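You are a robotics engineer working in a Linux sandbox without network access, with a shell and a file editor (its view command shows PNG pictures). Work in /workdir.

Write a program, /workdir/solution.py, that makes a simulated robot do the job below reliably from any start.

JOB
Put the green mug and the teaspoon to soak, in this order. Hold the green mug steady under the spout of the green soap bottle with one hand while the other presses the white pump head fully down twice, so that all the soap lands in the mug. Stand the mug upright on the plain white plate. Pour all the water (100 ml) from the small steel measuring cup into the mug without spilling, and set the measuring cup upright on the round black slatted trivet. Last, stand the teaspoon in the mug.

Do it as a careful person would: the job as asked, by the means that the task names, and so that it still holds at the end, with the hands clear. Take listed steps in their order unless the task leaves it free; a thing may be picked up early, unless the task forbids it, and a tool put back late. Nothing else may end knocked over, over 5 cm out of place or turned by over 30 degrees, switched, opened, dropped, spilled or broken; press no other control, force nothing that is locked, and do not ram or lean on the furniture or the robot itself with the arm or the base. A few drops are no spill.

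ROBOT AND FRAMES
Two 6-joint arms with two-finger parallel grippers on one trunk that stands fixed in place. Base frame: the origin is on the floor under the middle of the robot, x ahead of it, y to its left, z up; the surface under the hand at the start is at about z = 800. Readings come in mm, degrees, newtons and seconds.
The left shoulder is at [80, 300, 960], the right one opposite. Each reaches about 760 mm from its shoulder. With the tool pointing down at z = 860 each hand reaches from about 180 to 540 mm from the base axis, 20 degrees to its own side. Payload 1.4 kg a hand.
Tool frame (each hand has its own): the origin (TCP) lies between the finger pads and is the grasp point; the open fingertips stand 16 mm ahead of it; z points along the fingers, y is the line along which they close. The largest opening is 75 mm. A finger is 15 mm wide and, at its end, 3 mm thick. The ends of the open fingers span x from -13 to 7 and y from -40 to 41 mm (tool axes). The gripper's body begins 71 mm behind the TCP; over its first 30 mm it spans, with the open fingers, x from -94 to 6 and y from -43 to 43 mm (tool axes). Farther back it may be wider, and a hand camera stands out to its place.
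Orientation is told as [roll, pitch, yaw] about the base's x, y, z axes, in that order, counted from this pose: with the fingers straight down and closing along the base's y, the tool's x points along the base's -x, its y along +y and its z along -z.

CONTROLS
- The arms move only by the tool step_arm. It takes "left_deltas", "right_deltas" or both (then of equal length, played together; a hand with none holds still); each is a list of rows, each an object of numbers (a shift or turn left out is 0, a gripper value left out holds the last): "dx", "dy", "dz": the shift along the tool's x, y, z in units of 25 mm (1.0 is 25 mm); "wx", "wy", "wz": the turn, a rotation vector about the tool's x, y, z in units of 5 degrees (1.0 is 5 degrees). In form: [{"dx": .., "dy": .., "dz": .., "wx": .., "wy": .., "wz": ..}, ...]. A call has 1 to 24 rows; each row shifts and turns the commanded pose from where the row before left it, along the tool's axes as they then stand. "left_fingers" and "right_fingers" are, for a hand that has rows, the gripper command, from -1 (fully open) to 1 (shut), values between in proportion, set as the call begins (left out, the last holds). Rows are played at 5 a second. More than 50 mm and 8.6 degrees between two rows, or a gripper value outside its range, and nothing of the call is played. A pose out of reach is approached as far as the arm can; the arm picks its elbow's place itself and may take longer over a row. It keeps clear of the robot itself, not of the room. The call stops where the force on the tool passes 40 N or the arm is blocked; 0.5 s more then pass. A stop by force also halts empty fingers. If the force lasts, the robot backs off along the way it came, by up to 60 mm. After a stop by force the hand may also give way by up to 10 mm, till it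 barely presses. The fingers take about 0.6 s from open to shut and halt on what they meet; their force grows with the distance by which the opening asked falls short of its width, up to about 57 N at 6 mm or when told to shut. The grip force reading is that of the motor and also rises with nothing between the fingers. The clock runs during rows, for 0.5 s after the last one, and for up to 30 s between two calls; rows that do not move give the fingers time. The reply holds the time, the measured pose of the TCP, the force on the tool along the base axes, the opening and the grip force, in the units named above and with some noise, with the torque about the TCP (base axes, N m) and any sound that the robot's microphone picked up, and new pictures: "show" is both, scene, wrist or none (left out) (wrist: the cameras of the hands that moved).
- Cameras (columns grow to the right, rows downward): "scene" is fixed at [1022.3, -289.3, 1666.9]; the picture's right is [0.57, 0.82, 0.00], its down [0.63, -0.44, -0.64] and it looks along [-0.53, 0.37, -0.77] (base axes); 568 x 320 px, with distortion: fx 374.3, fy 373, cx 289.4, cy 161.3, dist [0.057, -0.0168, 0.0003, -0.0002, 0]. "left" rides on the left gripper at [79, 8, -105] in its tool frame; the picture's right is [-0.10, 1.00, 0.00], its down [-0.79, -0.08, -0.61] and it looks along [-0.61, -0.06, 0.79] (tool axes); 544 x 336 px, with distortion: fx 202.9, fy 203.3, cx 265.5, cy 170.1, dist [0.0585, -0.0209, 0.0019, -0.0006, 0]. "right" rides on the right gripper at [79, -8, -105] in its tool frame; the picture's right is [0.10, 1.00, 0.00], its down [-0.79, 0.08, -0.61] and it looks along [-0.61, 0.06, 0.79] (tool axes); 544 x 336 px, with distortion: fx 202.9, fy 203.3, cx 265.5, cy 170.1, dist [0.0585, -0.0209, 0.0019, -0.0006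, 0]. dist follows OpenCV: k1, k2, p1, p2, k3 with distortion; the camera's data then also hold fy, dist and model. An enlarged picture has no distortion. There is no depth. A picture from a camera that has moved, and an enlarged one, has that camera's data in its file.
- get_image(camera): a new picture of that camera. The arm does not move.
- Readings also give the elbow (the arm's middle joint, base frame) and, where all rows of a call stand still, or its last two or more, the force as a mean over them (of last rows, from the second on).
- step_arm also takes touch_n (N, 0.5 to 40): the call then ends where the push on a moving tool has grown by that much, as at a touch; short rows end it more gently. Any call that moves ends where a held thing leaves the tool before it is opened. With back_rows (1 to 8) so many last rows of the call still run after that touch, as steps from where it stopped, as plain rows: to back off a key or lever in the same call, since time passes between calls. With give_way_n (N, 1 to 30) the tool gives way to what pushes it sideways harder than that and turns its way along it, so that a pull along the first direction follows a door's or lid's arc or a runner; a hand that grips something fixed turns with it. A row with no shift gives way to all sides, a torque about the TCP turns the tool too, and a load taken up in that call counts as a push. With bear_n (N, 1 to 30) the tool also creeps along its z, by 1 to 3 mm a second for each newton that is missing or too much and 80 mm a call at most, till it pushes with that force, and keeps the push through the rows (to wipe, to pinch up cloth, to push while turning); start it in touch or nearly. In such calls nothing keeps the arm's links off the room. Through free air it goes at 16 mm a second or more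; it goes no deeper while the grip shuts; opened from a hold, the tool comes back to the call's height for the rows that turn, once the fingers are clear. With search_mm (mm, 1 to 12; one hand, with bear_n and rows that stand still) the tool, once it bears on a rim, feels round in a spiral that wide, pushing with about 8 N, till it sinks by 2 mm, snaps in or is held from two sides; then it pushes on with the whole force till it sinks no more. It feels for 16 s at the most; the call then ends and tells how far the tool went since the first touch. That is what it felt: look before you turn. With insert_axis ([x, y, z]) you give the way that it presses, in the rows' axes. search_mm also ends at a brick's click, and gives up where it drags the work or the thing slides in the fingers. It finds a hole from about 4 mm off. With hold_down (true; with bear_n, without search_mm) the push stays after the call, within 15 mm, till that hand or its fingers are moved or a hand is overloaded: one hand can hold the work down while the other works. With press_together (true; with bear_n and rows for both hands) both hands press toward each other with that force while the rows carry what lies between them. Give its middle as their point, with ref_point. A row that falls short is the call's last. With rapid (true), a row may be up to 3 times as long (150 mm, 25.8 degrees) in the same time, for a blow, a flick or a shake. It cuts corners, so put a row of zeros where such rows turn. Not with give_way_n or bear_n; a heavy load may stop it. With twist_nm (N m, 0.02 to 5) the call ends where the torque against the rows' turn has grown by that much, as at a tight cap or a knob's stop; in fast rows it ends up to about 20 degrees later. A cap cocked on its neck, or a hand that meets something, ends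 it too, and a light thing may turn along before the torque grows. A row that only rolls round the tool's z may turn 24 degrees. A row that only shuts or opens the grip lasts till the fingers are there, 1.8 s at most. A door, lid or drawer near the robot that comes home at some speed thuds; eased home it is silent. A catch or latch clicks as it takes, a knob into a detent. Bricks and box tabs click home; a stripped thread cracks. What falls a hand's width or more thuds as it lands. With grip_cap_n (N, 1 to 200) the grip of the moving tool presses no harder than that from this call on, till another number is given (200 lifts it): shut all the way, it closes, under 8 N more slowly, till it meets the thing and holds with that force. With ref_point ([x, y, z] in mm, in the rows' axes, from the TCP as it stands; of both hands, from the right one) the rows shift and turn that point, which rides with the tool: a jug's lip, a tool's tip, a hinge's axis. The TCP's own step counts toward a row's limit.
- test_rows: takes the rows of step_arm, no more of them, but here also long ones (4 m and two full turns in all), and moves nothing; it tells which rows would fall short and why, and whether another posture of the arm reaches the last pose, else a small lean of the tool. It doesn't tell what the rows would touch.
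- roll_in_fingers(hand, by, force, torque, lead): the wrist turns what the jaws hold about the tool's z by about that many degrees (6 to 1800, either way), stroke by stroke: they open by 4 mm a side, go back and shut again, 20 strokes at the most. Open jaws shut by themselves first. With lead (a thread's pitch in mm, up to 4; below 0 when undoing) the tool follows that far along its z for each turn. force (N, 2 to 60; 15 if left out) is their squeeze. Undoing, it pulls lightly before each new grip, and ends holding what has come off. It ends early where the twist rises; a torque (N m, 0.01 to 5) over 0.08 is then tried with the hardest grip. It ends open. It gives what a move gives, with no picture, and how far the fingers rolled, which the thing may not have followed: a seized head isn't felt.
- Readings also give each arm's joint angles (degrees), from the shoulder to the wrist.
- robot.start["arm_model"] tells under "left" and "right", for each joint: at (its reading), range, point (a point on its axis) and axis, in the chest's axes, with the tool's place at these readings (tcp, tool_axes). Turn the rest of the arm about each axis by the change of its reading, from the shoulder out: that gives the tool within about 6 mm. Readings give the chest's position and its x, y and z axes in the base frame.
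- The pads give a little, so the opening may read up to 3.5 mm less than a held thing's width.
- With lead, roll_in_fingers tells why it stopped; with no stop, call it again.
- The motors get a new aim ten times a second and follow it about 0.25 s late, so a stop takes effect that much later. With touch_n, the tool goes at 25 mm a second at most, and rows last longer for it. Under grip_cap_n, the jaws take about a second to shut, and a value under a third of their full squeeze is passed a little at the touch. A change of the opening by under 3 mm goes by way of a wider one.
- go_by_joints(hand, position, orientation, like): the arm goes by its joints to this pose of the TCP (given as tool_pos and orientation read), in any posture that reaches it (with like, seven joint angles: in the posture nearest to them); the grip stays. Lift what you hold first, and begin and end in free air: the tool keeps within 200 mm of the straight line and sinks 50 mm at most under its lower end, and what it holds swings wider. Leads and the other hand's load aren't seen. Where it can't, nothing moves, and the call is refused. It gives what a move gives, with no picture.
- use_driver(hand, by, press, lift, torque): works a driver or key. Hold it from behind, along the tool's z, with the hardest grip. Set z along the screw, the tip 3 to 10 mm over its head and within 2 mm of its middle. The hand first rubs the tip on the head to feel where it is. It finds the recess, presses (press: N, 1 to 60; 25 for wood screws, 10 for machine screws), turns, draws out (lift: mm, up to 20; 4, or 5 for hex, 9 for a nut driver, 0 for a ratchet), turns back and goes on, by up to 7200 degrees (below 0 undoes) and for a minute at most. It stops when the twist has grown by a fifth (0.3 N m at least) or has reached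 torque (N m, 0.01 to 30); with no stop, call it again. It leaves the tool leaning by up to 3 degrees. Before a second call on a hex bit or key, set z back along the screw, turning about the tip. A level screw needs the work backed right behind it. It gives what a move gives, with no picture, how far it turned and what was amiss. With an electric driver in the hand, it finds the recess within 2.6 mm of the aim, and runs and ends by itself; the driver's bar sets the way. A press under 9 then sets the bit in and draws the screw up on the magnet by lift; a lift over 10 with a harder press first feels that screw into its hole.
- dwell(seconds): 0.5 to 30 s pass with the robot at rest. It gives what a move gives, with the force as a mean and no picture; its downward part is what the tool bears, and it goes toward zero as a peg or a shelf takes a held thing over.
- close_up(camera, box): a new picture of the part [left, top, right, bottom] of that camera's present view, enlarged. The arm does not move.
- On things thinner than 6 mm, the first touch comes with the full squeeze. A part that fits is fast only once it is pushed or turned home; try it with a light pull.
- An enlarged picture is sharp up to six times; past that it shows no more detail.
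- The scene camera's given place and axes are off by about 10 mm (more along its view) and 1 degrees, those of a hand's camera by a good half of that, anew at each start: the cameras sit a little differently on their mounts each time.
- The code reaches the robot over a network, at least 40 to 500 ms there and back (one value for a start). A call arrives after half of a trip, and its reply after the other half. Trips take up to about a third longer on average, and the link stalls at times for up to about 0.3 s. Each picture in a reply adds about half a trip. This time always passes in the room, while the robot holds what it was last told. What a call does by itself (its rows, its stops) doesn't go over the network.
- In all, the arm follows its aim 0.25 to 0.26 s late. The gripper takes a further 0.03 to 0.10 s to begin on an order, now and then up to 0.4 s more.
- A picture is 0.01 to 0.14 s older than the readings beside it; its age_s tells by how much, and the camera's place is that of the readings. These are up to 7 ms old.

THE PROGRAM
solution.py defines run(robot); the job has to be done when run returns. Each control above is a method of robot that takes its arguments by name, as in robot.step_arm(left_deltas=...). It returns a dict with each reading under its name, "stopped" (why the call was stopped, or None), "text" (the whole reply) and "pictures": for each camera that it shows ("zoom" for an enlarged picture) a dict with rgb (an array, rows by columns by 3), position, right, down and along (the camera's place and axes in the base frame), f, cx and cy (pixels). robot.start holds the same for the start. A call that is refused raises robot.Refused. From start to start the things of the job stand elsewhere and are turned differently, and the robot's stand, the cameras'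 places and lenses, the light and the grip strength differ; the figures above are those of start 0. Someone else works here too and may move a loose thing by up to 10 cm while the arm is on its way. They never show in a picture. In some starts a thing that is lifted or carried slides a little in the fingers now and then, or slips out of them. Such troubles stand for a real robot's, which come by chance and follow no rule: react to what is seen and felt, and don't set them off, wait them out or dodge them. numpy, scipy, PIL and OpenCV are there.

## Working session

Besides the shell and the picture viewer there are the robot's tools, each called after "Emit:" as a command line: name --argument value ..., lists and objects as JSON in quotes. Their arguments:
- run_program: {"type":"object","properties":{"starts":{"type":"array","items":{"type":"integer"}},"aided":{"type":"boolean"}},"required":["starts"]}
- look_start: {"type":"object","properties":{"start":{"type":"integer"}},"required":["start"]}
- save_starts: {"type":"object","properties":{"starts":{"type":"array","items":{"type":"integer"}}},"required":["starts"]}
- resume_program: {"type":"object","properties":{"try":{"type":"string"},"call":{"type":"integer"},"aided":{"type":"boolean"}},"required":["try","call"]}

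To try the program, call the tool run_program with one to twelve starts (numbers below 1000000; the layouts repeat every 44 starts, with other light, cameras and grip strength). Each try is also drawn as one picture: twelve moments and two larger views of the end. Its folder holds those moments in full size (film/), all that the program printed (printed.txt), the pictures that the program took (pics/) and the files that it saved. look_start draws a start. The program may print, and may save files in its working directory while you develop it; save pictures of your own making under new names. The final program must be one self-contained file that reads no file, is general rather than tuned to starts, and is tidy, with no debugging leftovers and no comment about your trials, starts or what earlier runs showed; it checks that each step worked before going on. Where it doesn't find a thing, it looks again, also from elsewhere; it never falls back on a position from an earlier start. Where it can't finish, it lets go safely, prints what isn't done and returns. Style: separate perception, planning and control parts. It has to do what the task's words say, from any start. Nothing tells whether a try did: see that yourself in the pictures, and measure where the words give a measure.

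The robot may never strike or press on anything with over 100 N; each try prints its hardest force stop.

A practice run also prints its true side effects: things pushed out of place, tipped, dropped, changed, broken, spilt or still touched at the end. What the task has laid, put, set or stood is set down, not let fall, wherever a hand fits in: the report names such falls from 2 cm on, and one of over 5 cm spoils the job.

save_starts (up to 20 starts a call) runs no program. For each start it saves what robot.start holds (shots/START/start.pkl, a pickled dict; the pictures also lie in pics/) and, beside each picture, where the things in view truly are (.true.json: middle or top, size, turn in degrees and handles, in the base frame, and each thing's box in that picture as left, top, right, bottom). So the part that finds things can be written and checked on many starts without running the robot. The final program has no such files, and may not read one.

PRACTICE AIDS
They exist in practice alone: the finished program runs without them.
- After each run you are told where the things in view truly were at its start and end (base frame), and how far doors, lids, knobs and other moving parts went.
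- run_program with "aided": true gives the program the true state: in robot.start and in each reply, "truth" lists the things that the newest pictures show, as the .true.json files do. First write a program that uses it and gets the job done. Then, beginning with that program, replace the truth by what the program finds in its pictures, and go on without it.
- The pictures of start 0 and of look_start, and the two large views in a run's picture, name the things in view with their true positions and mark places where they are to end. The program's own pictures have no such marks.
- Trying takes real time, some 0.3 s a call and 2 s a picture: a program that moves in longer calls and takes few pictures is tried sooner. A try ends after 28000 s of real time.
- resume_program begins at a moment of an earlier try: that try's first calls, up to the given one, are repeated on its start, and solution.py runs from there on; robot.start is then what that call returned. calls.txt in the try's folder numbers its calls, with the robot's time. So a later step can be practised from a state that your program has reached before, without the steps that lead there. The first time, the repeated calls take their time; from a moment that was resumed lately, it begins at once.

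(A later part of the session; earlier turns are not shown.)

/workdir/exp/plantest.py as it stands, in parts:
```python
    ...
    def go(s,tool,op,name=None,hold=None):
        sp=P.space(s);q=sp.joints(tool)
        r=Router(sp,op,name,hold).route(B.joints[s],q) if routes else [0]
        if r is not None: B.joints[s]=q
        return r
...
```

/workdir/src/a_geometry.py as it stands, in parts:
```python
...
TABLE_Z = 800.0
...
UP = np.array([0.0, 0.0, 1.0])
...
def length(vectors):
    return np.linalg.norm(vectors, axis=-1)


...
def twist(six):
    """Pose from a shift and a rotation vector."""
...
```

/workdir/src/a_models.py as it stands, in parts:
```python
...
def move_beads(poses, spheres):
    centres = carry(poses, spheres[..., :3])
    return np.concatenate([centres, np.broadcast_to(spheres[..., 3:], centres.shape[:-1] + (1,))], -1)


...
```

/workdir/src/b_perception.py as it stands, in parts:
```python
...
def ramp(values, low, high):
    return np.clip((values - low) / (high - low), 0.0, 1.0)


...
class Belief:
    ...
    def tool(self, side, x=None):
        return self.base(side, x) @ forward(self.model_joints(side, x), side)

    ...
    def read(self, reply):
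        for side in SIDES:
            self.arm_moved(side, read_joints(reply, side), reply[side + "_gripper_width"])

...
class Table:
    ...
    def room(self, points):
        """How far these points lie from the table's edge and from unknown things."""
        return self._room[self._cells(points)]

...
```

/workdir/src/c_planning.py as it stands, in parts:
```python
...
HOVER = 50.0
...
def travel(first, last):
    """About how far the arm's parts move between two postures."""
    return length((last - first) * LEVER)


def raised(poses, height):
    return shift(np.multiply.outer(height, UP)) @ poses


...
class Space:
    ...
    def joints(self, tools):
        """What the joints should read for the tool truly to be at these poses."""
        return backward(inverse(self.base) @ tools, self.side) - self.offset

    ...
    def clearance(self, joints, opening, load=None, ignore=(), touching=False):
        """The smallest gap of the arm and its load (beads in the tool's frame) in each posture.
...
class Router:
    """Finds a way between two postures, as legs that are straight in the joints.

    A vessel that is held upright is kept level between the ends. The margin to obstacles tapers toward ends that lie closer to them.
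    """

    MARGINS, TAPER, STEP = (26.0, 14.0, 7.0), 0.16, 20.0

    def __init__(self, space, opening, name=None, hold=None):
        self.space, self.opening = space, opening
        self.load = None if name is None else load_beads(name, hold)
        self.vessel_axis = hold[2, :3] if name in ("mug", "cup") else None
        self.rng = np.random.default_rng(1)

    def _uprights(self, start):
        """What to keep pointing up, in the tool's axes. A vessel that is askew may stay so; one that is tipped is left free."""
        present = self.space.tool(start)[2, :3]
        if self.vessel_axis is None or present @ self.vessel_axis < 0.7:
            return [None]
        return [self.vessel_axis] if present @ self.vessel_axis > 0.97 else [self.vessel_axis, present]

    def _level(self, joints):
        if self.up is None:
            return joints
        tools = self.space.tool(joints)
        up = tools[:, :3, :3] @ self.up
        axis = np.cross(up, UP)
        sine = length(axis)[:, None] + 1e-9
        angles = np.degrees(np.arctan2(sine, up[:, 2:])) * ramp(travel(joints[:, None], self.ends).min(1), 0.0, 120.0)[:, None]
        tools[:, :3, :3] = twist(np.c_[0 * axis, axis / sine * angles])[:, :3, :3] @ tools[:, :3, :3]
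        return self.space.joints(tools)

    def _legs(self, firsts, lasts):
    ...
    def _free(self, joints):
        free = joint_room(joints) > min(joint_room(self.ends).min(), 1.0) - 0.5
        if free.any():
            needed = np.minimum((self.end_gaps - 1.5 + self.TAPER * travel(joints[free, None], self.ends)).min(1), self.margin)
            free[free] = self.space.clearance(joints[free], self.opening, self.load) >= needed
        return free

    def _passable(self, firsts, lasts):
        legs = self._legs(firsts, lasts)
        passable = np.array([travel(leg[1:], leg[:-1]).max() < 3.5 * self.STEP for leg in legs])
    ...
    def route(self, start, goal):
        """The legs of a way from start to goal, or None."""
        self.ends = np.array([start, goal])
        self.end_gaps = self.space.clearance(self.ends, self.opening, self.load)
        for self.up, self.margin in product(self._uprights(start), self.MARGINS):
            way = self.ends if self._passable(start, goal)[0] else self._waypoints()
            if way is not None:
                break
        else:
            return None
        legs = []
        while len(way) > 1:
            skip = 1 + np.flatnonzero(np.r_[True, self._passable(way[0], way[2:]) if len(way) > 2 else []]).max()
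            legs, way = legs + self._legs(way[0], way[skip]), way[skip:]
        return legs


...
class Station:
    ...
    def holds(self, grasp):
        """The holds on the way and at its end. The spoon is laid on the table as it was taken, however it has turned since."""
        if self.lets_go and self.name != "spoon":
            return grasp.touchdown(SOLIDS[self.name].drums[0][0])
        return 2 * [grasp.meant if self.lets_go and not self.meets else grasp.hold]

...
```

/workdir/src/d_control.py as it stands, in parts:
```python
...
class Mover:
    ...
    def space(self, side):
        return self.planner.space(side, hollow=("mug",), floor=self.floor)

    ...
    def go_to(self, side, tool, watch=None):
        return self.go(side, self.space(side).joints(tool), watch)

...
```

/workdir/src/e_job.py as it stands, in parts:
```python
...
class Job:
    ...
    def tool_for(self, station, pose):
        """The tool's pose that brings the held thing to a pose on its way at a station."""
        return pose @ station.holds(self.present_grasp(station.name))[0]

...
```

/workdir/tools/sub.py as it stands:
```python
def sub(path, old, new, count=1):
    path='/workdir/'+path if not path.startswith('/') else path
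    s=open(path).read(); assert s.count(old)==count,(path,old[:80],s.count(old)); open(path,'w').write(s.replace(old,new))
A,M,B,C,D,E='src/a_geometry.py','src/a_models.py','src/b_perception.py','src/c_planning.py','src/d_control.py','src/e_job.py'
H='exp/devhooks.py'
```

```bash
cd /workdir; sed -n 300,570p src/e_job.py
```

```text
        if not self.has_grip(side):
            raise Trouble(f"the {self.mover.held(side)} is no longer in the fingers")

    def reach_over(self, name, stations):
        """Bring an open hand over a thing. Returns the hand, the grasp and the tool's pose for it in the thing's frame."""
        for side, grasp, tool in self.planner.picks(name, stations)[:8]:
            relative = inverse(self.belief.pose(name)) @ tool
            self.mover.park(other_side(side))
            if abs(self.arms[side].opening - grasp.opening) > 3.0:
                self.arms[side].fingers(grasp.opening)
            if self.mover.go_to(side, raised(tool, HOVER), lambda: self.scout.check(side, (name,))):
                return side, grasp, relative
        self.scout.sure.discard(name)
        self.scout.locate(name)
        self.scout.map_table()
        raise Trouble(f"no hand gets at the {name}")

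    def take(self, name, stations):
        belief, mover = self.belief, self.mover
        side, self.grasp, relative = self.reach_over(name, stations)
        self.side, arm, lowest = side, self.arms[side], 9.0 if name == "spoon" else 0.0
        seen = self.scout.check(side, (name,))[name]
        if not seen:
            self.scout.lose(name, decoy=seen is False)
            raise Trouble(f"the {name} is not seen under the hand")
        for height in (HOVER - 8.0, lowest):
            mover.aim(side, raised(belief.pose(name) @ relative, height))
            self.scout.check(side, (name,))
        mover.aim(side, raised(belief.pose(name) @ relative, lowest))
        if name == "spoon":
            arm.load_point = FINGERTIP
            mover.glide(side, belief.pose(name) @ relative, 0.2, load=-1.8)
        arm.fingers(0.0)
        if not self.has_grip(side):
            arm.fingers(self.grasp.opening)
            mover.glide(side, raised(mover.goal(side), HOVER), load=0.0)
            self.scout.sure.discard(name)
            raise Trouble(f"the fingers missed the {name}")
        off = untwist(inverse(relative) @ inverse(belief.pose(name)) @ belief.tool(side))
        hold = self.grasp.meant @ twist(off * [1, 0, 1, 0, 1, 0] * (name != "spoon"))
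        belief.hold(name, side, inverse(hold), [3.0, 2.0, 3.0, 3.0, 3.0, 4.0])
        self.lift(side, name)

    def lift(self, side, name):
        mover, start, level = self.mover, self.mover.goal(side), self.belief.pose(name)[2, 3]
        self.taken_at = start
        if name != "spoon":
            self.arms[side].load_point = carry(self.belief.local(name), CENTRE_OF_MASS[name])
        mover.glide(side, raised(start, 4.0), 0.2, load=self.weight[name])
        mover.glide(side, raised(start, mover.headroom(side, start)), 0.3)
        self.check_grip(side)
        if name == "spoon":
            views = [self.sight.hand_view(side), self.sight.scene_view(self.belief.pose(name)[:3, 3], 150.0)]
            self.sight.choose_hold(views, name, spoon_holds(self.grasp, self.arms[side].opening), [4.0, 1.5, 4.0, 6.0, 7.0, 6.0])
        self.scout.check(side, (name,))
        if name != "spoon" and self.present_grasp(name).has_slid():
            landing, resting = self.present_grasp(name).touchdown(SOLIDS[name].drums[0][0])
            self.release(side, stood_up(mover.goal(side) @ inverse(landing), level), landing, resting)
            raise Trouble(f"the {name} slid in the fingers")

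    def bring(self, side, station, costs, watched=()):
        """Carry the held thing to the start of one of a station's ways, and tell which, if any."""
        self.mover.park(other_side(side))
        watch = (lambda: self.scout.check(side, watched)) if watched else None
        for way in np.argsort(costs)[:6]:
            if np.isfinite(costs[way]) and self.mover.go_to(side, self.tool_for(station, station.paths[way, 0]), watch):
                self.check_grip(side)
                return way
        return None

    def confirm(self, side, station, way, names):
        """Look at the held thing, which is named first, and at others; make sure that the way still works."""
        self.scout.check(side, names)
        if not self.planner.works(station().only(way), side, self.present_grasp(names[0])):
            raise Trouble(f"the {names[0]} needs another way")

    def put_away(self, side):
        """Lay the held thing on a spare place, or else where it was taken, or else right under the hand."""
        name = self.mover.held(side)
        space = self.planner.space(side, other_arm=False)
        origin = Station(name, descents(self.taken_at[None] @ inverse(self.grasp.meant)), np.zeros(1))
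        for place in (spare_station(space, name), origin):
            way = self.bring(side, place, place.rate(space, self.present_grasp(name)))
            if way is not None:
                return self.set_down(side, lambda: place, way)
        seat, (landing, resting) = origin.paths[0, -1], origin.holds(self.present_grasp(name))
        if length((self.mover.goal(side) - self.taken_at)[:3, 3]) > HOVER + 15.0:
            seat = stood_up(self.mover.goal(side) @ inverse(landing), TABLE_Z)
            body = move_beads(seat, SOLIDS[name].filled())
            if space.gaps(body).min() < 3.0 or space.table.room(body).min() < 10.0:
                raise Trouble(f"there is no place for the {name}")
        self.release(side, seat, landing, resting)

    def set_down(self, side, station, way):
        mover, name, supports = self.mover, station().name, station().meets
        self.confirm(side, station, way, (name,) + supports)
        mover.aim(side, self.tool_for(station(), raised(station().paths[way, -1], 30.0)))
        self.scout.check(side, (name,) + supports)
        seat, (landing, resting) = station().paths[way, -1], station().holds(self.present_grasp(name))
        if name != "spoon":
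            mover.aim(side, raised(seat, 8.0) @ landing, 0.3)
        self.release(side, seat, landing, resting)
        for support in supports:
            self.scout.locate(name)
            self.scout.locate(support)
            if not self.seated(name, support):
                raise Trouble(f"the {name} is not on the {support}")

    def release(self, side, seat, landing, resting):
        """Lower the held thing onto a seat close under it, let go and lift the hand."""
        belief, mover, name = self.belief, self.mover, self.mover.held(side)
        if name == "spoon":
            mover.glide(side, raised(seat, 4.0) @ resting, 0.2)
        else:
            down = [between(mover.goal(side), seat @ landing, 4), between(seat @ landing, raised(seat, -3.0) @ resting, 4)]
            mover.sweep(side, np.concatenate(down), 0.1, load=-1.0)
        self.check_grip(side)
        righted, level = self.hold(name) @ inverse(resting), TABLE_Z if on_table(seat) else seat[2, 3]
        belief.define(name, lambda x: stood_up(belief.pose(name, x) @ righted, level), SETTLING[name])
        mover.glide(side, mover.goal(side), load=0.0)
        self.arms[side].fingers(self.grasp.opening)
        mover.glide(side, raised(mover.goal(side), HOVER + 3.0))
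        self.scout.sure.discard(name)
        self.scout.observe(self.sight.hand_view(side))

    # ---- Soap ----

    def hold_under_nozzle(self, side, station, way):
        self.confirm(side, station, way, ("mug", "bottle"))
        self.mover.aim(side, soap_paths(self.belief)[0][way, -1] @ self.hold("mug"), 0.3)

    def pump_soap(self, side, station, way):
        presser = other_side(side)
        self.hold_under_nozzle(side, station, way)
        self.scout.check(side, ("mug", "bottle"))
        presses = self.reach_pump(presser, station())
        press = next(presses)
        while self.strokes < 2:
            for height in (20.0, 9.0):
                self.scout.check(presser, ("mug", "bottle"))
                self.mover.aim(presser, raised(press_paths(self.belief)[0][press, 1], height), 0.3)
            self.catch_the_stream(side, station, way)
            path = press_paths(self.belief)[0][press]
            if self.arms[presser].can_stroke(self.mover.space(presser).joints(path[-1])):
                self.press_pump(presser, path)
            else:
                press = next(presses)
        self.sight.rest(3.0)
        self.mover.park(presser)
        before, under = soap_paths(self.belief)[0][way]
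        self.mover.glide(side, before @ inverse(under) @ self.mover.goal(side), 0.3)

    def reach_pump(self, side, station):
        """Bring shut fingers over the pump head, in one way after another that leaves room for the other arm."""
        holder, presses = other_side(side), station.presses[side]
        beside = holder_beads(self.planner.space(holder), self.arms[holder].goal, self.present_grasp("mug"))
        costs = np.array([press.cost_beside(*beside) for press in presses])
        self.arms[side].fingers(0.0, 20.0)
        for i in np.argsort(costs)[:min(np.isfinite(costs).sum(), 6)]:
            if self.mover.go_to(side, press_paths(self.belief)[0][presses[i].way, 0]):
                yield presses[i].way
        raise Trouble("the free hand does not get at the pump")

    def catch_the_stream(self, side, station, way):
        """Make sure that the nozzle is well inside the mouth of the mug."""
        for _ in range(3):
            self.scout.check(side, ("mug", "bottle"))
            self.check_grip(side)
            mouths = carry(np.array([self.belief.pose("mug"), soap_paths(self.belief)[0][way, -1]]), MUG_HEIGHT * UP)
            if length((mouths[0] - mouths[1]) * [1.0, 1.0, 0.5]) < 5.0:
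                return
            self.hold_under_nozzle(side, station, way)
        raise Trouble("the mug does not stay under the nozzle")

    def on_pump(self, side, touch):
        """Whether the head bears the fingertips, whose command lies below it."""
        off = carry(self.belief.tool(side), FINGERTIP) - carry(touch, FINGERTIP)
        return abs(off[2]) < 10.0 and length(off[:2]) < 13.0

    def press_pump(self, side, path):
        arm, (above, touch, _) = self.arms[side], path
        arm.load_point = FINGERTIP
        self.mover.glide(side, raised(touch, -1.0), 0.1)
        self.mover.glide(side, raised(touch, -2.0), 0.2, load=-17.0 / arm.softness())
        borne = self.on_pump(side, touch)
        if borne:
            self.strokes += 1
            arm.stroke(self.mover.space(side).joints(raised(self.belief.tool(side), -PUMP_STROKE)))
            if not self.on_pump(side, touch):
                self.doubts.append("the fingers left the pump head during a stroke, so it may not have gone fully down")
        self.mover.glide(side, touch, 0.3, load=0.0)
        self.mover.glide(side, above, 0.3)
        if not borne:
            raise Trouble("the fingers missed the pump head")

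    # ---- Water ----

    def pour(self, side, station, way):
        belief, mover = self.belief, self.mover

        def tipping(first, last):
            return pouring(belief.pose("mug"), np.linspace(first, last, 20), *PourStation.WAYS[way]) @ self.hold("cup")

        self.confirm(side, station, way, ("cup", "mug"))
        mover.aim(side, raised(tipping(0.0, 0.0)[0], 8.0))
        self.scout.check(side, ("cup", "mug"))
        to_the_brim = tipping(0.0, 22.0)
        mover.sweep(side, to_the_brim)
        self.arms[side].settle()
        self.scout.check(side, ("cup", "mug"))
        mover.aim(side, tipping(22.0, 22.0)[0])
        self.check_grip(side)
        over = tipping(22.0, PourStation.LAST_ANGLE)
        mover.sweep(side, over, 1.0, EMPTY_WEIGHT["cup"])
        self.sight.rest(2.0)
        self.scout.observe(self.sight.hand_view(side), ("cup",))
        emptied = lean_of(belief.pose("cup")) > 92.0
        self.sight.rest(2.0)
        if not mover.sweep_high(side, tipping(PourStation.LAST_ANGLE, 0.0), PourStation.LIFT, ("mug",)):
            mover.sweep(side, np.concatenate([to_the_brim, over])[::-1], 0.8)
        if not emptied:
            raise Trouble("the cup did not tip far enough")
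        self.weight.update(cup=EMPTY_WEIGHT["cup"], mug=EMPTY_WEIGHT["mug"] + WATER_WEIGHT)

    # ---- Spoon ----

    def lower_spoon(self, side, station, way):
        self.confirm(side, station, way, ("spoon", "mug"))
        self.mover.aim(side, raised(station().paths[way, 0], -8.0) @ self.hold("spoon"))
        self.confirm(side, station, way, ("spoon", "mug"))
        above, mouth, inside = station().paths[way] @ self.hold("spoon")
        self.mover.aim(side, raised(above, -10.0))
        self.mover.aim(side, mouth, 0.3)
        self.mover.glide(side, inside, 0.2)

    def stand_spoon(self, side, station, way):
        mover, above = self.mover, self.mover.goal(side)
        try:
            self.lower_spoon(side, station, way)
        except Trouble:
            if self.has_grip(side):
                mover.glide(side, above)
                raise
        self.arms[side].fingers(self.grasp.opening)
        self.scout.lose("spoon")
        mover.back_off(side)
        mover.park(side)
        if not self.scout.spoon_stands():
            raise Trouble("the spoon is not seen in the mug")


def run(robot):
    arms = {side: Arm(robot, side) for side in SIDES}
    scout = Scout(robot, arms)
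    job = Job(scout)
    try:
        scout.leave_start()
        scout = Scout(robot, arms)
        scout.sight.rest(0.5)
        job = Job(scout)
        scout.survey()
        job.run()
    except (Trouble, GiveUp, robot.Refused) as reason:
        print(f"Giving up: {reason}")
    job.wind_up()
    print("Not done: " + ", ".join(step.text for step in job.steps) if job.steps else "All steps done.")
    for doubt in job.doubts:
        print(f"In doubt: {doubt}")
```

```bash
cd /workdir; grep -n "^class \|^def \|    def " src/b_perception.py; sed -n '/^class Table/,/^class Sight/p' src/b_perception.py; cat exp/heights.py; cat exp/plantest.py
```

```text
12:def marks(points, count, radius=0.0, cue=EDGE, weight=1.0):
20:def upright(bottom, top):
24:def both_sides(points, count, **options):
63:class Outline:
68:    def of(cls, name, body=True, turned=True, on_table=True, held=False):
73:    def of_fingers(cls, opening):
79:    def behind_core(self, points, rays):
94:def camera_pose(picture):
101:def pinhole(picture, f, centre, size):
111:def ramp(values, low, high):
115:class View:
118:    def __init__(self, camera, pictures):
133:    def _find_cues(self):
153:    def edges(self, blur):
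160:    def pixels(self, points):
164:    def cells(self, pixels):
168:    def hide(self, parts):
180:    def project(self, outline, poses):
198:    def strength(self, cells, normals, blur):
203:    def judge(self, outline, poses, blur):
218:def evidence(fit, share):
223:class Match:
232:def normal_motion(view, outline, pose, step):
241:def refine(view, outline, pose, prior, step):
257:def match(view, outline, pose, spread, rng):
272:class Belief:
283:    def __init__(self, start):
299:    def _part(self, key, x):
302:    def model_joints(self, side, x=None):
306:    def base(self, side, x=None):
309:    def tool(self, side, x=None):
312:    def camera(self, camera, x=None):
317:    def local(self, name, x=None):
321:    def pose(self, name, x=None):
324:    def obstacles(self):
328:    def parts(self, without=()):
335:    def _neighbours(self):
338:    def linearise(self, function):
343:    def _update(self, jacobian, information, pull):
350:    def tell(self, function, doubt):
355:    def absorb(self, jacobian, found):
361:    def loosen(self, key, doubt):
364:    def shake(self, name, doubt):
371:    def define(self, name, function, doubt, holder=None):
384:    def place(self, name, pose, doubt, holder=None):
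387:    def hold(self, name, side, pose, doubt):
392:    def forget(self, name):
398:    def read(self, reply):
402:    def arm_moved(self, side, joints, opening):
413:def shoulder_distance(spots):
417:def peaks(spots, merit, apart, count):
426:class Table:
434:    def __init__(self):
439:    def survey(self, view, eye, shading):
461:    def _distance(self, mask):
464:    def _grow(self, mask, by):
467:    def _cells(self, points):
471:    def spots(self, near=None, within=np.inf):
474:    def room(self, points):
478:    def clutter_distance(self, points):
482:class Sight:
494:    def __init__(self, robot, belief):
499:    def rest(self, seconds):
502:    def hand_view(self, side):
506:    def _zoom(self, centre, part):
513:    def overview(self):
516:    def scene_view(self, point, reach):
523:    def _match(self, view, outline, function):
528:    def _hide(self, view, without=()):
533:    def _hide_others(self, view, name):
536:    def _outline(self, name):
540:    def _match_thing(self, view, name):
544:    def see_fingers(self, view):
554:    def see(self, view, name, shifted=None, fits=FIT):
582:    def _vote_on_turn(self, view, name):
594:    def track(self, view, name, steady=False):
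611:    def _grazing(self, view, places):
616:    def track_all(self, view, names=ORDER, steady=()):
619:    def choose_hold(self, views, name, poses, doubt):
631:    def spoon_stands(self, view):
643:    def _ground(self, points):
650:    def _resting(self, name, spots, yaws):
657:    def _candidates(self, view, name, spots):
671:    def find(self, view, name, spots):
693:    def likely_spots(self, name):
703:    def find_missing(self, view, names):
709:    def map_table(self, view):
class Table:
    """A map of the table within reach: where it is, where it is bare, and where something unknown lies."""

    STEP, CLUTTER_HEIGHT, SPECK_AREA = 5.0, 150.0, 750.0
    CORNER = np.array([100.0, -950.0])
    GRID = CORNER + STEP * np.moveaxis(np.mgrid[:170, :380], 0, -1)
    IN_REACH = shoulder_distance(GRID) < 880.0

    def __init__(self):
        self.inside = self.IN_REACH
        self._room = np.zeros(self.inside.shape, np.float32)
        self._clutter = np.full(self.inside.shape, 999.0, np.float32)

    def survey(self, view, eye, shading):
        """Map it from a view in which the known things and the arms have been hidden; shadows lie under some beads."""
        cells = view.cells(view.pixels(carry(eye, np.dstack([self.GRID, np.full(self.inside.shape, TABLE_Z)]))))
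        known, colour = np.isfinite(view.cover[cells]), view.rgb[cells].astype(float) + 1.0
        plain = (view.cues[cells][..., PLAIN] > 128) & ~known
        light = colour.mean(-1)
        top = np.median(colour[plain & (light >= np.percentile(light[plain], 75))], axis=0)
        ratio = colour / top
        alike = plain & (ratio.min(-1) > 0.68) & (ratio.min(-1) > 0.9 * ratio.max(-1))
        count, labels = cv2.connectedComponents(np.uint8(self._grow(alike, -6.0)), connectivity=4)
        bright = np.bincount(labels[ratio.min(-1) > 0.88], minlength=count)[1:]
        bare = self._grow(np.isin(labels, 1 + np.flatnonzero(bright > 0.1 * bright.max())), 6.0)
        hull = cv2.fillConvexPoly(np.zeros(bare.shape, np.uint8), cv2.convexHull(cv2.findNonZero(np.uint8(bare))), 1) > 0
        shaded = np.zeros(hull.shape, bool)
        shaded[self._cells(shading)] = True
        strange = self._grow(hull, -15.0) & ~alike & ~self._grow(known, 20.0) & ~self._grow(shaded, 45.0)
        labels = cv2.connectedComponents(np.uint8(self._grow(self._grow(strange, -6.0), 6.0)))[1]
        strange = (labels > 0) & (np.bincount(labels.ravel())[labels] * self.STEP ** 2 > self.SPECK_AREA) | view.blank[cells]
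        self.inside = self._grow(hull, 15.0) & self.IN_REACH
        self._clutter = self._distance(strange & (np.cumsum(bare, axis=0) * self.STEP > 60.0))
        self._room = self._distance(~hull | strange)

    def _distance(self, mask):
        return np.minimum(cv2.distanceTransform(np.uint8(~mask), cv2.DIST_L2, 5), 200.0) * self.STEP

    def _grow(self, mask, by):
        return self._distance(mask) <= by if by > 0 else self._distance(~mask) > -by

    def _cells(self, points):
        index = np.int32((points[..., :2] - self.CORNER) / self.STEP + 0.5)
        return tuple(np.clip(index[..., i], 0, self.inside.shape[i] - 1) for i in (0, 1))

    def spots(self, near=None, within=np.inf):
        return self.GRID[self.inside & (True if near is None else length(self.GRID - near[:2]) < within)]

    def room(self, points):
        """How far these points lie from the table's edge and from unknown things."""
        return self._room[self._cells(points)]

    def clutter_distance(self, points):
        return np.hypot(self._clutter[self._cells(points)], np.maximum(points[..., 2] - TABLE_Z - self.CLUTTER_HEIGHT, 0.0))


class Sight:
import plantest
from plantest import *
import sys
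REC=[]
_r=Router.route
def r(s,a,b):
    t0=time.process_time();legs=_r(s,a,b)
    if legs and s.vessel_axis is not None:
        q=np.vstack(legs);h=move_beads(s.space.tool(q),s.load);h=(h[...,2]-h[...,3]).min(1)-800
        REC.append((len(s.load),h,travel(q[1:],q[:-1]),time.process_time()-t0,s.margin))
    return legs
Router.route=r
ALL=[]
for n in map(int,sys.argv[1:]):
    REC.clear();o=sim(n);ALL+=REC
    print(n,'!!' if '!!' in str(o) else '',' '.join('%s[%d>%d>%d L%d m%d %.0fs]'%('M' if k==len(SOLIDS['mug'].filled()) else 'c',h[0],h.max(),h[-1],d.sum(),m,t) for k,h,d,t,m in REC),flush=True)
for nm in('mug','cup'):
    A=[a for a in ALL if a[0]==len(SOLIDS[nm].filled())];h=np.concatenate([a[1][1:] for a in A]);d=np.concatenate([a[2] for a in A])
    print(nm,'total',int(d.sum()/len(sys.argv[1:])),'per layout over 75/110/150:',[int(d[h>x].sum()/len(sys.argv[1:])) for x in(75,110,150)])
from ptest import *
from c_planning import *
import pickle
def world(n,off=0):
    st=pickle.load(open(f'/workdir/shots/{n}/start.pkl','rb'));B=Belief(st);T=TP(truth(n));tb=Table()
    for k in T: B.place(k,T[k],np.ones(6))
    loc=carry(inverse(T['bottle']@turn('z',180)),np.c_[tb.GRID.reshape(-1,2),np.full(tb.inside.size,800)]).reshape(tb.inside.shape+(3,))
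    hull=(loc[...,0]>-330)&(loc[...,1]<400);cl=(loc[...,0]>85)&(loc[...,1]<-30)|(loc[...,1]<-640)&hull
    tb.inside=hull&tb.IN_REACH;tb._clutter=tb._distance(cl);tb._room=tb._distance(cl|~hull)
    for s in SIDES: B.state[B.block[s,'offset']][3]=off;B.state[B.block[s,'base']][0]=off*4
    return B,tb,T
PARK={s:backward(pointing([230,430*SIGN[s],1130],35*SIGN[s],45),s) for s in SIDES}
def sim(n,off=0,routes=True):
    B,tb,T=world(n,off);P=Planner(B,tb);out=[];t0=time.time()
    for s in SIDES:
        w=way_up(P.space(s),B.joints[s],20,1090);out.append('X' if w is None else str(len(w)));B.joints[s]=PARK[s].copy()
    def go(s,tool,op,name=None,hold=None):
        sp=P.space(s);q=sp.joints(tool)
        r=Router(sp,op,name,hold).route(B.joints[s],q) if routes else [0]
        if r is not None: B.joints[s]=q
        return r
    steps={'mug':[lambda:SoapStation(P),lambda:seat_station(B,'mug','plate')],'cup':[lambda:PourStation(B),lambda:seat_station(B,'cup','trivet')],'spoon':[lambda:spoon_station(B)]}
    for name,mk in steps.items():
        out.append('| '+name);mk=list(mk);it=0
        while mk and it<12:
            it+=1;sts=[f() for f in mk]
            if name not in B.holder:
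                o=P.picks(name,sts)
                if not o: out.append('NOPICK!!');break
                s,g,tool=o[0];r=go(s,raised(tool,HOVER),g.opening);w=untwist(inverse(B.pose(name))@tool@inverse(g.meant));out.append('%s%d%s(%.1f)/%s'%(s[0].upper(),GRASPS[name].index(g),'<%d,%d>'%(abs(w[3]),abs(w[5])) if name=='spoon' else '',P.totals[0],len(r) if r else '!!'))
                B.joints[s]=P.space(s).joints(raised(tool,HOVER));B.define(name,lambda x:np.tile(inverse(g.hold),(len(x),1,1)),np.ones(6),s);continue
            st,c=P.next_station(name,sts,s,g)
            if not np.isfinite(c.min()): out.append('NOWAY!!');B.forget(name);break
            i=c.argmin();r=go(s,st.paths[i,0]@st.holds(g)[0],g.widths[1],name,g.hold);out.append('%s(%.1f)/%s'%('do' if st is sts[0] else 'lay',c.min(),len(r) if r else '!!'))
            B.joints[s]=P.space(s).joints(st.paths[i,0]@g.hold)
            if st is sts[0]: mk.pop(0)
            if st.lets_go:
                B.place(name,st.paths[i,-1],np.ones(6))
                if name!='spoon' and not go(s,P.space(s).tool(PARK[s]),20): out.append('park!!')
                B.joints[s]=PARK[s].copy()
    print(n,*out,'%.0fs'%(time.time()-t0),flush=True)
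if __name__=='__main__':
    for n in map(int,sys.argv[2:]): sim(n,float(sys.argv[1]))
```

```bash
cd /workdir; cat src/a_models.py
```

```text
from a_geometry import *  # dev-only

# ---- Solids: upright drums (radius, bottom, top) and beads (x, y, z, radius). ----


def spaced(points, count):
    """Evenly spaced points on a line through the given ones."""
    points = np.asarray(points, float)
    way = np.r_[0.0, np.cumsum(length(np.diff(points, axis=0)))]
    return np.stack([np.interp(np.linspace(0.0, way[-1], count), way, column) for column in points.T], -1)


def beads(points, count, radius):
    return np.c_[spaced(points, count), np.full(count, float(radius))]


def arc(radius, height, first=-180.0, last=180.0):
    return radius * direction(np.linspace(first, last, 73)) + height * UP


def move_beads(poses, spheres):
    centres = carry(poses, spheres[..., :3])
    return np.concatenate([centres, np.broadcast_to(spheres[..., 3:], centres.shape[:-1] + (1,))], -1)


def finger_beads(opening, sign):
    ridges = (beads([(4, 2, 14), (4, 2, -64)], 6, 2), beads([(-5, 2, 14), (-58, 4, -42), (-92, 4, -54)], 8, 2),
              beads([(3, 5, -12), (3, 22, -54), (3, 22, -64)], 5, 3), beads([(-28, 8, -12), (-57, 16, -43), (-91, 21, -60)], 4, 3))
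    return (np.vstack(ridges) + [0, opening / 2.0, 0, 0]) * [1, sign, 1, 1]


PALM = np.vstack([beads([(-6, y, -78), (-82, y, -78)], 4, 14) for y in (-31, 0, 31)])
MOTOR = beads([(-44, 0, -108), (-44, 0, -166)], 3, 34)
CAMERA_STALK = np.vstack([beads([(0, 0, -117), (56, 0, -117)], 4, 12), [(84, 0, -113, 23)]])
LIMBS = ((4, beads([(0, 0, 20), (0, 0, 74)], 2, 42)), (2, beads([(0, 0, 0), (60, 0, 60)], 2, 46)),
         (2, beads([(95, 0, 60), (215, 0, 60)], 4, 36)), (1, beads([(0, 0, 60), (0, 0, 225)], 4, 42)))
FINGERTIP, PINCH = np.array([5.0, 0.0, 15.0]), np.array([0.0, 0.0, 8.0])
BEAM_MIDDLE, BEAM_HALF = np.array([40.0, 0.0, 755.0]), np.array([125.0, 440.0, 107.0])
MAST = (-35.0, 0.0, 30.0, 850.0, 2000.0)


def hand_parts(opening):
    """The convex parts of a hand, in its tool frame."""
    return [finger_beads(opening, 1), finger_beads(opening, -1), PALM, MOTOR, CAMERA_STALK]


def arm_parts(joints, side, opening):
    """The convex parts of a hand and its arm."""
    frames = link_poses(joints, side)
    return ([move_beads(frames[-1], part) for part in hand_parts(opening)]
            + [move_beads(frames[link], part) for link, part in LIMBS])


@dataclass
class Solid:
    drums: tuple = ()
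    beads: np.ndarray = field(default_factory=lambda: np.zeros((0, 4)))

    def parts(self):
        """The convex parts, each as beads."""
        drums = [np.vstack([beads(arc(radius, height), 13, 0)[1:] for height in (bottom, (bottom + top) / 2, top)])
                 for radius, bottom, top in self.drums]
        return drums + ([self.beads] if len(self.beads) else [])

    def filled(self):
        """All the beads, with big ones that fill the drums."""
        cores = [(0.0, 0.0, height, size) for radius, bottom, top in self.drums
                 for size in [min(radius, (top - bottom) / 2.0)] for height in (bottom + size, top - size)]
        return np.vstack(self.parts() + cores)


# Each thing's frame: origin under its axis (the spoon's: under its bowl), x toward its handle or spout.
MUG_RADIUS, MUG_HEIGHT, MUG_FLOOR = 39.0, 95.0, 6.0
CUP_RADIUS, CUP_HEIGHT = 39.0, 52.0
MUG_HANDLE = np.array([(42, 0, 80), (54, 0, 82), (65, 0, 76), (71, 0, 65), (71, 0, 52), (65, 0, 37), (54, 0, 25), (42, 0, 18)])
SPOON_HANDLE = np.array([(22, 0, 10), (37, 0, 13), (52, 0, 12), (72, 0, 7.2), (95, 0, 3.2), (116, 0, 2.8)])
SPOON_TIP = np.array([-23.0, 0.0, 8.0])
PUMP_TOP, NOZZLE = np.array([0.0, 0.0, 176.0]), np.array([71.0, 0.0, 153.0])
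PUMP_STROKE = 13.0
CARRIED = ("mug", "cup", "spoon")
# The upper faces of the supports: radii, and the heights at them.
PROFILES = {"plate": ((0.0, 62.0, 100.0), (6.5, 6.5, 19.0)), "trivet": ((0.0, 90.0), (18.0, 18.0))}

SOLIDS = {
    "mug": Solid(((MUG_RADIUS, 0, MUG_HEIGHT),), beads(MUG_HANDLE, 8, 8)),
    "cup": Solid(((CUP_RADIUS, 0, CUP_HEIGHT),), beads([(48, 0, 49), (117, 0, 49)], 6, 10)),
    "spoon": Solid((), np.vstack([beads(SPOON_HANDLE, 8, 4), beads([(-10, 0, 6), (10, 0, 6)], 2, 13)])),
    "bottle": Solid(((40, 0, 108), (17, 108, 176)), beads([(20, 0, 168), (71, 0, 168), (71, 0, 157)], 8, 4)),
    "plate": Solid(((100, 0, 20),)),
    "trivet": Solid(((90, 0, 18),)),
    "roll": Solid(((56, 0, 230),)),
    "jug": Solid(((62, 0, 145),)),
}
```

```bash
cd /workdir; PYTHONPATH=tools:$PYTHONPATH python3 - <<'E'
from sub import *
sub(C,'''    A vessel that is held upright is kept level between the ends. The margin to obstacles tapers toward ends that lie closer to them.
    """

    MARGINS, TAPER, STEP = (26.0, 14.0, 7.0), 0.16, 20.0
''','''    A vessel that is held upright is kept level between the ends. Where it can, a load stays low over the table, so that
    a fall does little harm. The margin to obstacles tapers toward ends that lie closer to them.
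    """

    MARGINS, TAPER, STEP = (26.0, 14.0, 7.0), 0.16, 20.0
    CARRY_HEIGHT, END_ZONE = TABLE_Z + HOVER + 8.0, 110.0
''')
sub(C,'''    def _level(self, joints):
        if self.up is None:
            return joints
        tools = self.space.tool(joints)
        up = tools[:, :3, :3] @ self.up
        axis = np.cross(up, UP)
        sine = length(axis)[:, None] + 1e-9
        angles = np.degrees(np.arctan2(sine, up[:, 2:])) * ramp(travel(joints[:, None], self.ends).min(1), 0.0, 120.0)[:, None]
        tools[:, :3, :3] = twist(np.c_[0 * axis, axis / sine * angles])[:, :3, :3] @ tools[:, :3, :3]
        return self.space.joints(tools)
''','''    def _underside(self, tools):
        """Over which spots the load is, and how high its lowest point."""
        carried = move_beads(tools, self.load)
        return carried[..., :2].mean(1), (carried[..., 2] - carried[..., 3]).min(1)

    def _lowered(self, tools):
        """These poses with the load at its carrying height at most, or near an end little higher than there."""
        (spots, heights), (end_spots, end_heights) = self._underside(tools), self._underside(self.space.tool(self.ends))
        ceiling = (end_heights + 25.0 - np.maximum(cdist(spots, end_spots) - self.END_ZONE, 0.0)).max(1)
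        return raised(tools, np.minimum(np.maximum(ceiling, self.CARRY_HEIGHT) - heights, 0.0))

    def _over_table(self, joints):
        spots, end_spots = (self._underside(self.space.tool(postures))[0] for postures in (joints, self.ends))
        return self.space.table.room(spots) >= min(self.space.table.room(end_spots).min() - 10.0, 45.0)

    def _level(self, joints):
        if self.up is None and not self.low:
            return joints
        tools = self.space.tool(joints)
        if self.up is not None:
            up = tools[:, :3, :3] @ self.up
            axis = np.cross(up, UP)
            sine = length(axis)[:, None] + 1e-9
            angles = np.degrees(np.arctan2(sine, up[:, 2:])) * ramp(travel(joints[:, None], self.ends).min(1), 0.0, 120.0)[:, None]
            tools[:, :3, :3] = twist(np.c_[0 * axis, axis / sine * angles])[:, :3, :3] @ tools[:, :3, :3]
        return self.space.joints(self._lowered(tools) if self.low else tools)
''')
sub(C,'''            free[free] = self.space.clearance(joints[free], self.opening, self.load) >= needed
        return free
''','''            free[free] = self.space.clearance(joints[free], self.opening, self.load) >= needed
        if self.low and free.any():
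            free[free] = self._over_table(joints[free])
        return free
''')
sub(C,'''        for self.up, self.margin in product(self._uprights(start), self.MARGINS):
''','''        manners = list(product(self._uprights(start), self.MARGINS, [False]))
        for self.up, self.margin, self.low in [manners[0][:2] + (True,)] * (self.load is not None) + manners:
''')
E
cd exp; sed -i 's/time.process_time()-t0,s.margin))/time.process_time()-t0,s.margin+100*s.low))/' heights.py
export PYTHONPATH=../src:$PYTHONPATH; (OMP_NUM_THREADS=1 python3 heights.py 0 1 3 7 12 > /tmp/h1.txt 2>&1 &  OMP_NUM_THREADS=1 python3 heights.py 24 29 33 37 39 > /tmp/h2.txt 2>&1; wait); cat /tmp/h1.txt /tmp/h2.txt
```

```text
0 1 2 | mug L0(3.4)/1 do(2.8)/2 do(0.3)/2 | cup L4(4.2)/1 do(0.1)/2 do(4.0)/3 | spoon L16<24,0>(7.1)/1 lay(4.4)/1 L8<0,0>(1.4)/1 do(1.1)/2 18s
0  M[50>50>29 L70 m126 0s] M[29>56>56 L502 m126 0s] c[50>150>125 L652 m126 0s] c[125>150>67 L1218 m126 0s]
1 1 2 | mug R0(3.3)/2 do(3.0)/3 do(0.0)/2 | cup R2(5.3)/1 do(1.1)/2 do(2.8)/3 | spoon L6<0,0>(5.4)/1 lay(5.3)/1 R14<0,0>(2.3)/1 do(2.0)/2 20s
1  M[49>58>29 L1192 m126 1s] M[29>81>56 L1212 m126 0s] c[50>150>125 L903 m126 0s] c[125>150>68 L1508 m126 0s]
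3 1 1 | mug L1(2.3)/2 do(2.3)/2 do(0.0)/2 | cup L4(1.5)/1 do(0.5)/2 do(0.1)/4 | spoon L8<5,9>(3.9)/1 do(1.1)/3 14s
3  M[50>50>28 L553 m126 0s] M[28>57>56 L521 m126 0s] c[50>150>125 L1112 m126 0s] c[125>150>68 L1667 m126 0s]
7 1 2 | mug R61(4.0)/1 do(3.3)/2 do(0.0)/3 | cup L8(6.4)/1 lay(5.9)/1 L5(2.8)/1 do(0.5)/2 do(1.9)/4 | spoon L18<11,9>(5.8)/1 lay(4.4)/2 L8<0,0>(1.4)/1 do(1.1)/2 16s
7  M[49>49>28 L132 m126 0s] M[28>81>56 L838 m126 0s] c[50>52>50 L396 m126 0s] c[49>150>125 L462 m126 0s] c[125>150>68 L1354 m126 0s]
12 1 1 | mug R29(3.5)/1 do(2.8)/2 do(0.0)/3 | cup L10(3.6)/1 lay(3.2)/1 R4(0.2)/2 do(0.1)/3 do(0.1)/5 | spoon R15<2,19>(4.3)/2 do(1.4)/4 15s
12  M[49>75>28 L1289 m126 0s] M[28>58>56 L613 m126 0s] c[50>50>50 L487 m126 0s] c[50>150>125 L1063 m126 0s] c[125>147>68 L2019 m126 1s]
mug total 1385 per layout over 75/110/150: [66, 0, 0]
cup total 2569 per layout over 75/110/150: [1055, 713, 37]
24 1 1 | mug R2(2.2)/2 do(2.2)/3 do(0.0)/4 | cup L4(0.5)/1 do(0.5)/3 do(0.0)/4 | spoon L9<0,0>(2.4)/1 do(2.1)/3 19s
24  M[49>75>28 L1118 m126 1s] M[28>57>56 L719 m126 1s] c[50>150>125 L608 m126 0s] c[125>150>68 L1483 m126 0s]
29 1 1 | mug R72(4.0)/1 do(3.5)/2 do(0.0)/2 | cup L3(5.1)/1 lay(5.1)/1 R4(2.1)/2 do(0.2)/4 do(1.9)/4 | spoon R20<11,9>(6.4)/2 lay(4.7)/1 R8<0,0>(1.7)/1 do(1.4)/3 19s
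29  M[49>49>29 L456 m126 0s] M[29>81>56 L913 m126 0s] c[49>49>49 L808 m126 0s] c[50>150>125 L1492 m126 1s] c[125>150>67 L2534 m126 1s]
33 1 1 | mug R13(3.5)/1 do(2.8)/1 do(0.0)/2 | cup L10(5.0)/1 lay(4.6)/1 R5(1.6)/1 do(0.2)/2 do(1.1)/5 | spoon R15<0,0>(2.1)/2 do(1.2)/4 16s
33  M[49>49>29 L439 m126 0s] M[29>58>56 L809 m126 0s] c[50>50>50 L591 m126 0s] c[50>137>125 L1041 m126 0s] c[125>150>68 L2176 m126 1s]
37 1 1 | mug R29(3.5)/1 do(2.8)/2 do(0.0)/2 | cup L1(4.6)/1 lay(4.4)/1 R5(1.4)/2 do(0.2)/4 do(0.9)/5 | spoon L2<0,0>(5.2)/1 lay(5.1)/1 R8<0,0>(2.1)/2 do(1.8)/3 19s
37  M[49>49>28 L474 m126 0s] M[28>56>56 L627 m126 0s] c[50>61>50 L475 m126 0s] c[50>150>125 L1961 m126 1s] c[125>150>67 L2339 m126 1s]
39 1 1 | mug R0(2.7)/2 do(2.4)/2 do(0.0)/3 | cup L10(3.5)/1 lay(3.1)/1 R4(0.1)/2 do(0.1)/4 do(0.0)/4 | spoon R15<0,9>(2.4)/2 do(1.1)/4 14s
39  M[50>75>29 L861 m126 0s] M[29>74>56 L1112 m126 0s] c[50>50>50 L346 m126 0s] c[50>150>125 L1513 m126 1s] c[125>150>68 L1272 m126 1s]
mug total 1506 per layout over 75/110/150: [17, 0, 0]
cup total 3729 per layout over 75/110/150: [1292, 946, 58]
```

```bash
cd /workdir; PYTHONPATH=tools:$PYTHONPATH python3 - <<'E'
from sub import *
sub(E,'''        for way in np.argsort(costs)[:6]:
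            if np.isfinite(costs[way]) and self.mover.go_to(side, self.tool_for(station, station.paths[way, 0]), watch):
''','''        starts = self.mover.space(side).joints(self.tool_for(station, station.paths[:, 0]))
        costs = costs + np.nan_to_num(travel(starts, self.arms[side].goal)) / 2500.0
        for way in np.argsort(costs)[:6]:
            if np.isfinite(costs[way]) and self.mover.go(side, starts[way], watch):
''')
sub(C,"TABLE_Z + HOVER + 8.0, 110.0","TABLE_Z + HOVER + 8.0, 90.0")
E
cd exp; python3 - <<'E'
s=open('plantest.py').read()
s=s.replace("            i=c.argmin();r=go","            c=c+np.nan_to_num(travel(P.space(s).joints(st.paths[:,0]@st.holds(g)[0]),B.joints[s]))/2500\n            i=c.argmin();r=go")
open('plantest.py','w').write(s)
E
export PYTHONPATH=../src:$PYTHONPATH; (OMP_NUM_THREADS=1 python3 heights.py 0 1 3 7 12 > /tmp/h1.txt 2>&1 &  OMP_NUM_THREADS=1 python3 heights.py 24 29 33 37 39 > /tmp/h2.txt 2>&1; wait); cat /tmp/h1.txt /tmp/h2.txt | grep -v "| mug"
```

```text
0  M[50>50>29 L70 m126 0s] M[29>56>56 L502 m126 0s] c[50>150>125 L658 m126 0s] c[125>142>67 L1217 m126 0s]
1  M[49>74>28 L778 m126 0s] M[28>81>56 L582 m126 0s] c[50>138>125 L913 m126 0s] c[125>150>68 L1512 m126 1s]
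3  M[50>50>28 L207 m126 0s] M[28>81>56 L475 m126 0s] c[50>150>125 L1120 m126 0s] c[125>139>68 L1570 m126 0s]
7  M[49>49>28 L132 m126 0s] M[28>81>56 L838 m126 0s] c[50>52>50 L396 m126 0s] c[49>150>125 L465 m126 0s] c[125>150>68 L1392 m126 0s]
12  M[49>75>28 L1289 m126 0s] M[28>58>56 L613 m126 0s] c[50>50>50 L355 m126 0s] c[49>150>125 L1217 m126 1s] c[125>141>68 L2447 m126 1s]
mug total 1098 per layout over 75/110/150: [38, 0, 0]
cup total 2653 per layout over 75/110/150: [986, 664, 26]
24  M[49>75>28 L1120 m126 1s] M[28>57>56 L719 m126 1s] c[50>150>125 L543 m126 0s] c[125>150>68 L1550 m126 0s]
29  M[49>49>29 L456 m126 0s] M[29>81>56 L541 m126 0s] c[49>49>49 L146 m126 0s] c[50>150>125 L1002 m126 0s] c[125>150>67 L1573 m126 0s]
33  M[49>49>28 L273 m126 0s] M[28>58>56 L779 m126 0s] c[50>50>50 L443 m126 0s] c[50>150>125 L1634 m126 0s] c[125>150>68 L1310 m126 1s]
37  M[49>50>28 L335 m126 0s] M[28>61>56 L1080 m126 0s] c[50>61>50 L475 m126 0s] c[50>150>125 L1988 m126 1s] c[125>150>67 L2652 m126 2s]
39  M[50>73>28 L906 m126 0s] M[28>81>56 L1078 m126 0s] c[50>50>50 L242 m126 0s] c[50>150>125 L1581 m126 0s] c[125>150>68 L1281 m126 1s]
mug total 1458 per layout over 75/110/150: [37, 0, 0]
cup total 3285 per layout over 75/110/150: [1317, 999, 37]
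```

```bash
cd /workdir; PYTHONPATH=tools:$PYTHONPATH python3 - <<'E'
from sub import *
sub(C,"end_heights + 25.0","end_heights + 10.0")
E
ls runs/051_start221 | head -20; cat runs/051_start221/printed.txt | tail -20; tail -22 runs/051_start221/calls.txt | cut -c1-200
```

```text
calls.txt
film
film.png
pics
printed.txt
solution.py
measuring cup on the trivet: the cup needs another way
measuring cup on the trivet: there is no place for the cup
measuring cup on the trivet: there is no place for the cup
measuring cup on the trivet: there is no place for the cup
measuring cup on the trivet: there is no place for the cup
measuring cup on the trivet: there is no place for the cup
measuring cup on the trivet: there is no place for the cup
measuring cup on the trivet: there is no place for the cup
measuring cup on the trivet: there is no place for the cup
Giving up: there is no place for the cup
clearing the right hand: there is no place for the cup
Not done: measuring cup on the trivet, teaspoon in the mug
306 340.8 s dwell
307 341.0 s test_rows
308 344.4 s step_arm
309 344.5 s test_rows
310 347.9 s step_arm
311 348.4 s test_rows
312 352.6 s step_arm
313 352.8 s test_rows
314 356.4 s step_arm
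315 356.5 s test_rows
316 358.3 s step_arm
317 359.4 s dwell
318 359.5 s get_image
319 359.8 s close_up
320 360.3 s test_rows
321 362.1 s step_arm
322 362.2 s test_rows
323 364.2 s step_arm
324 365.3 s dwell
325 365.4 s get_image
326 365.8 s close_up
327 368.2 s step_arm
```

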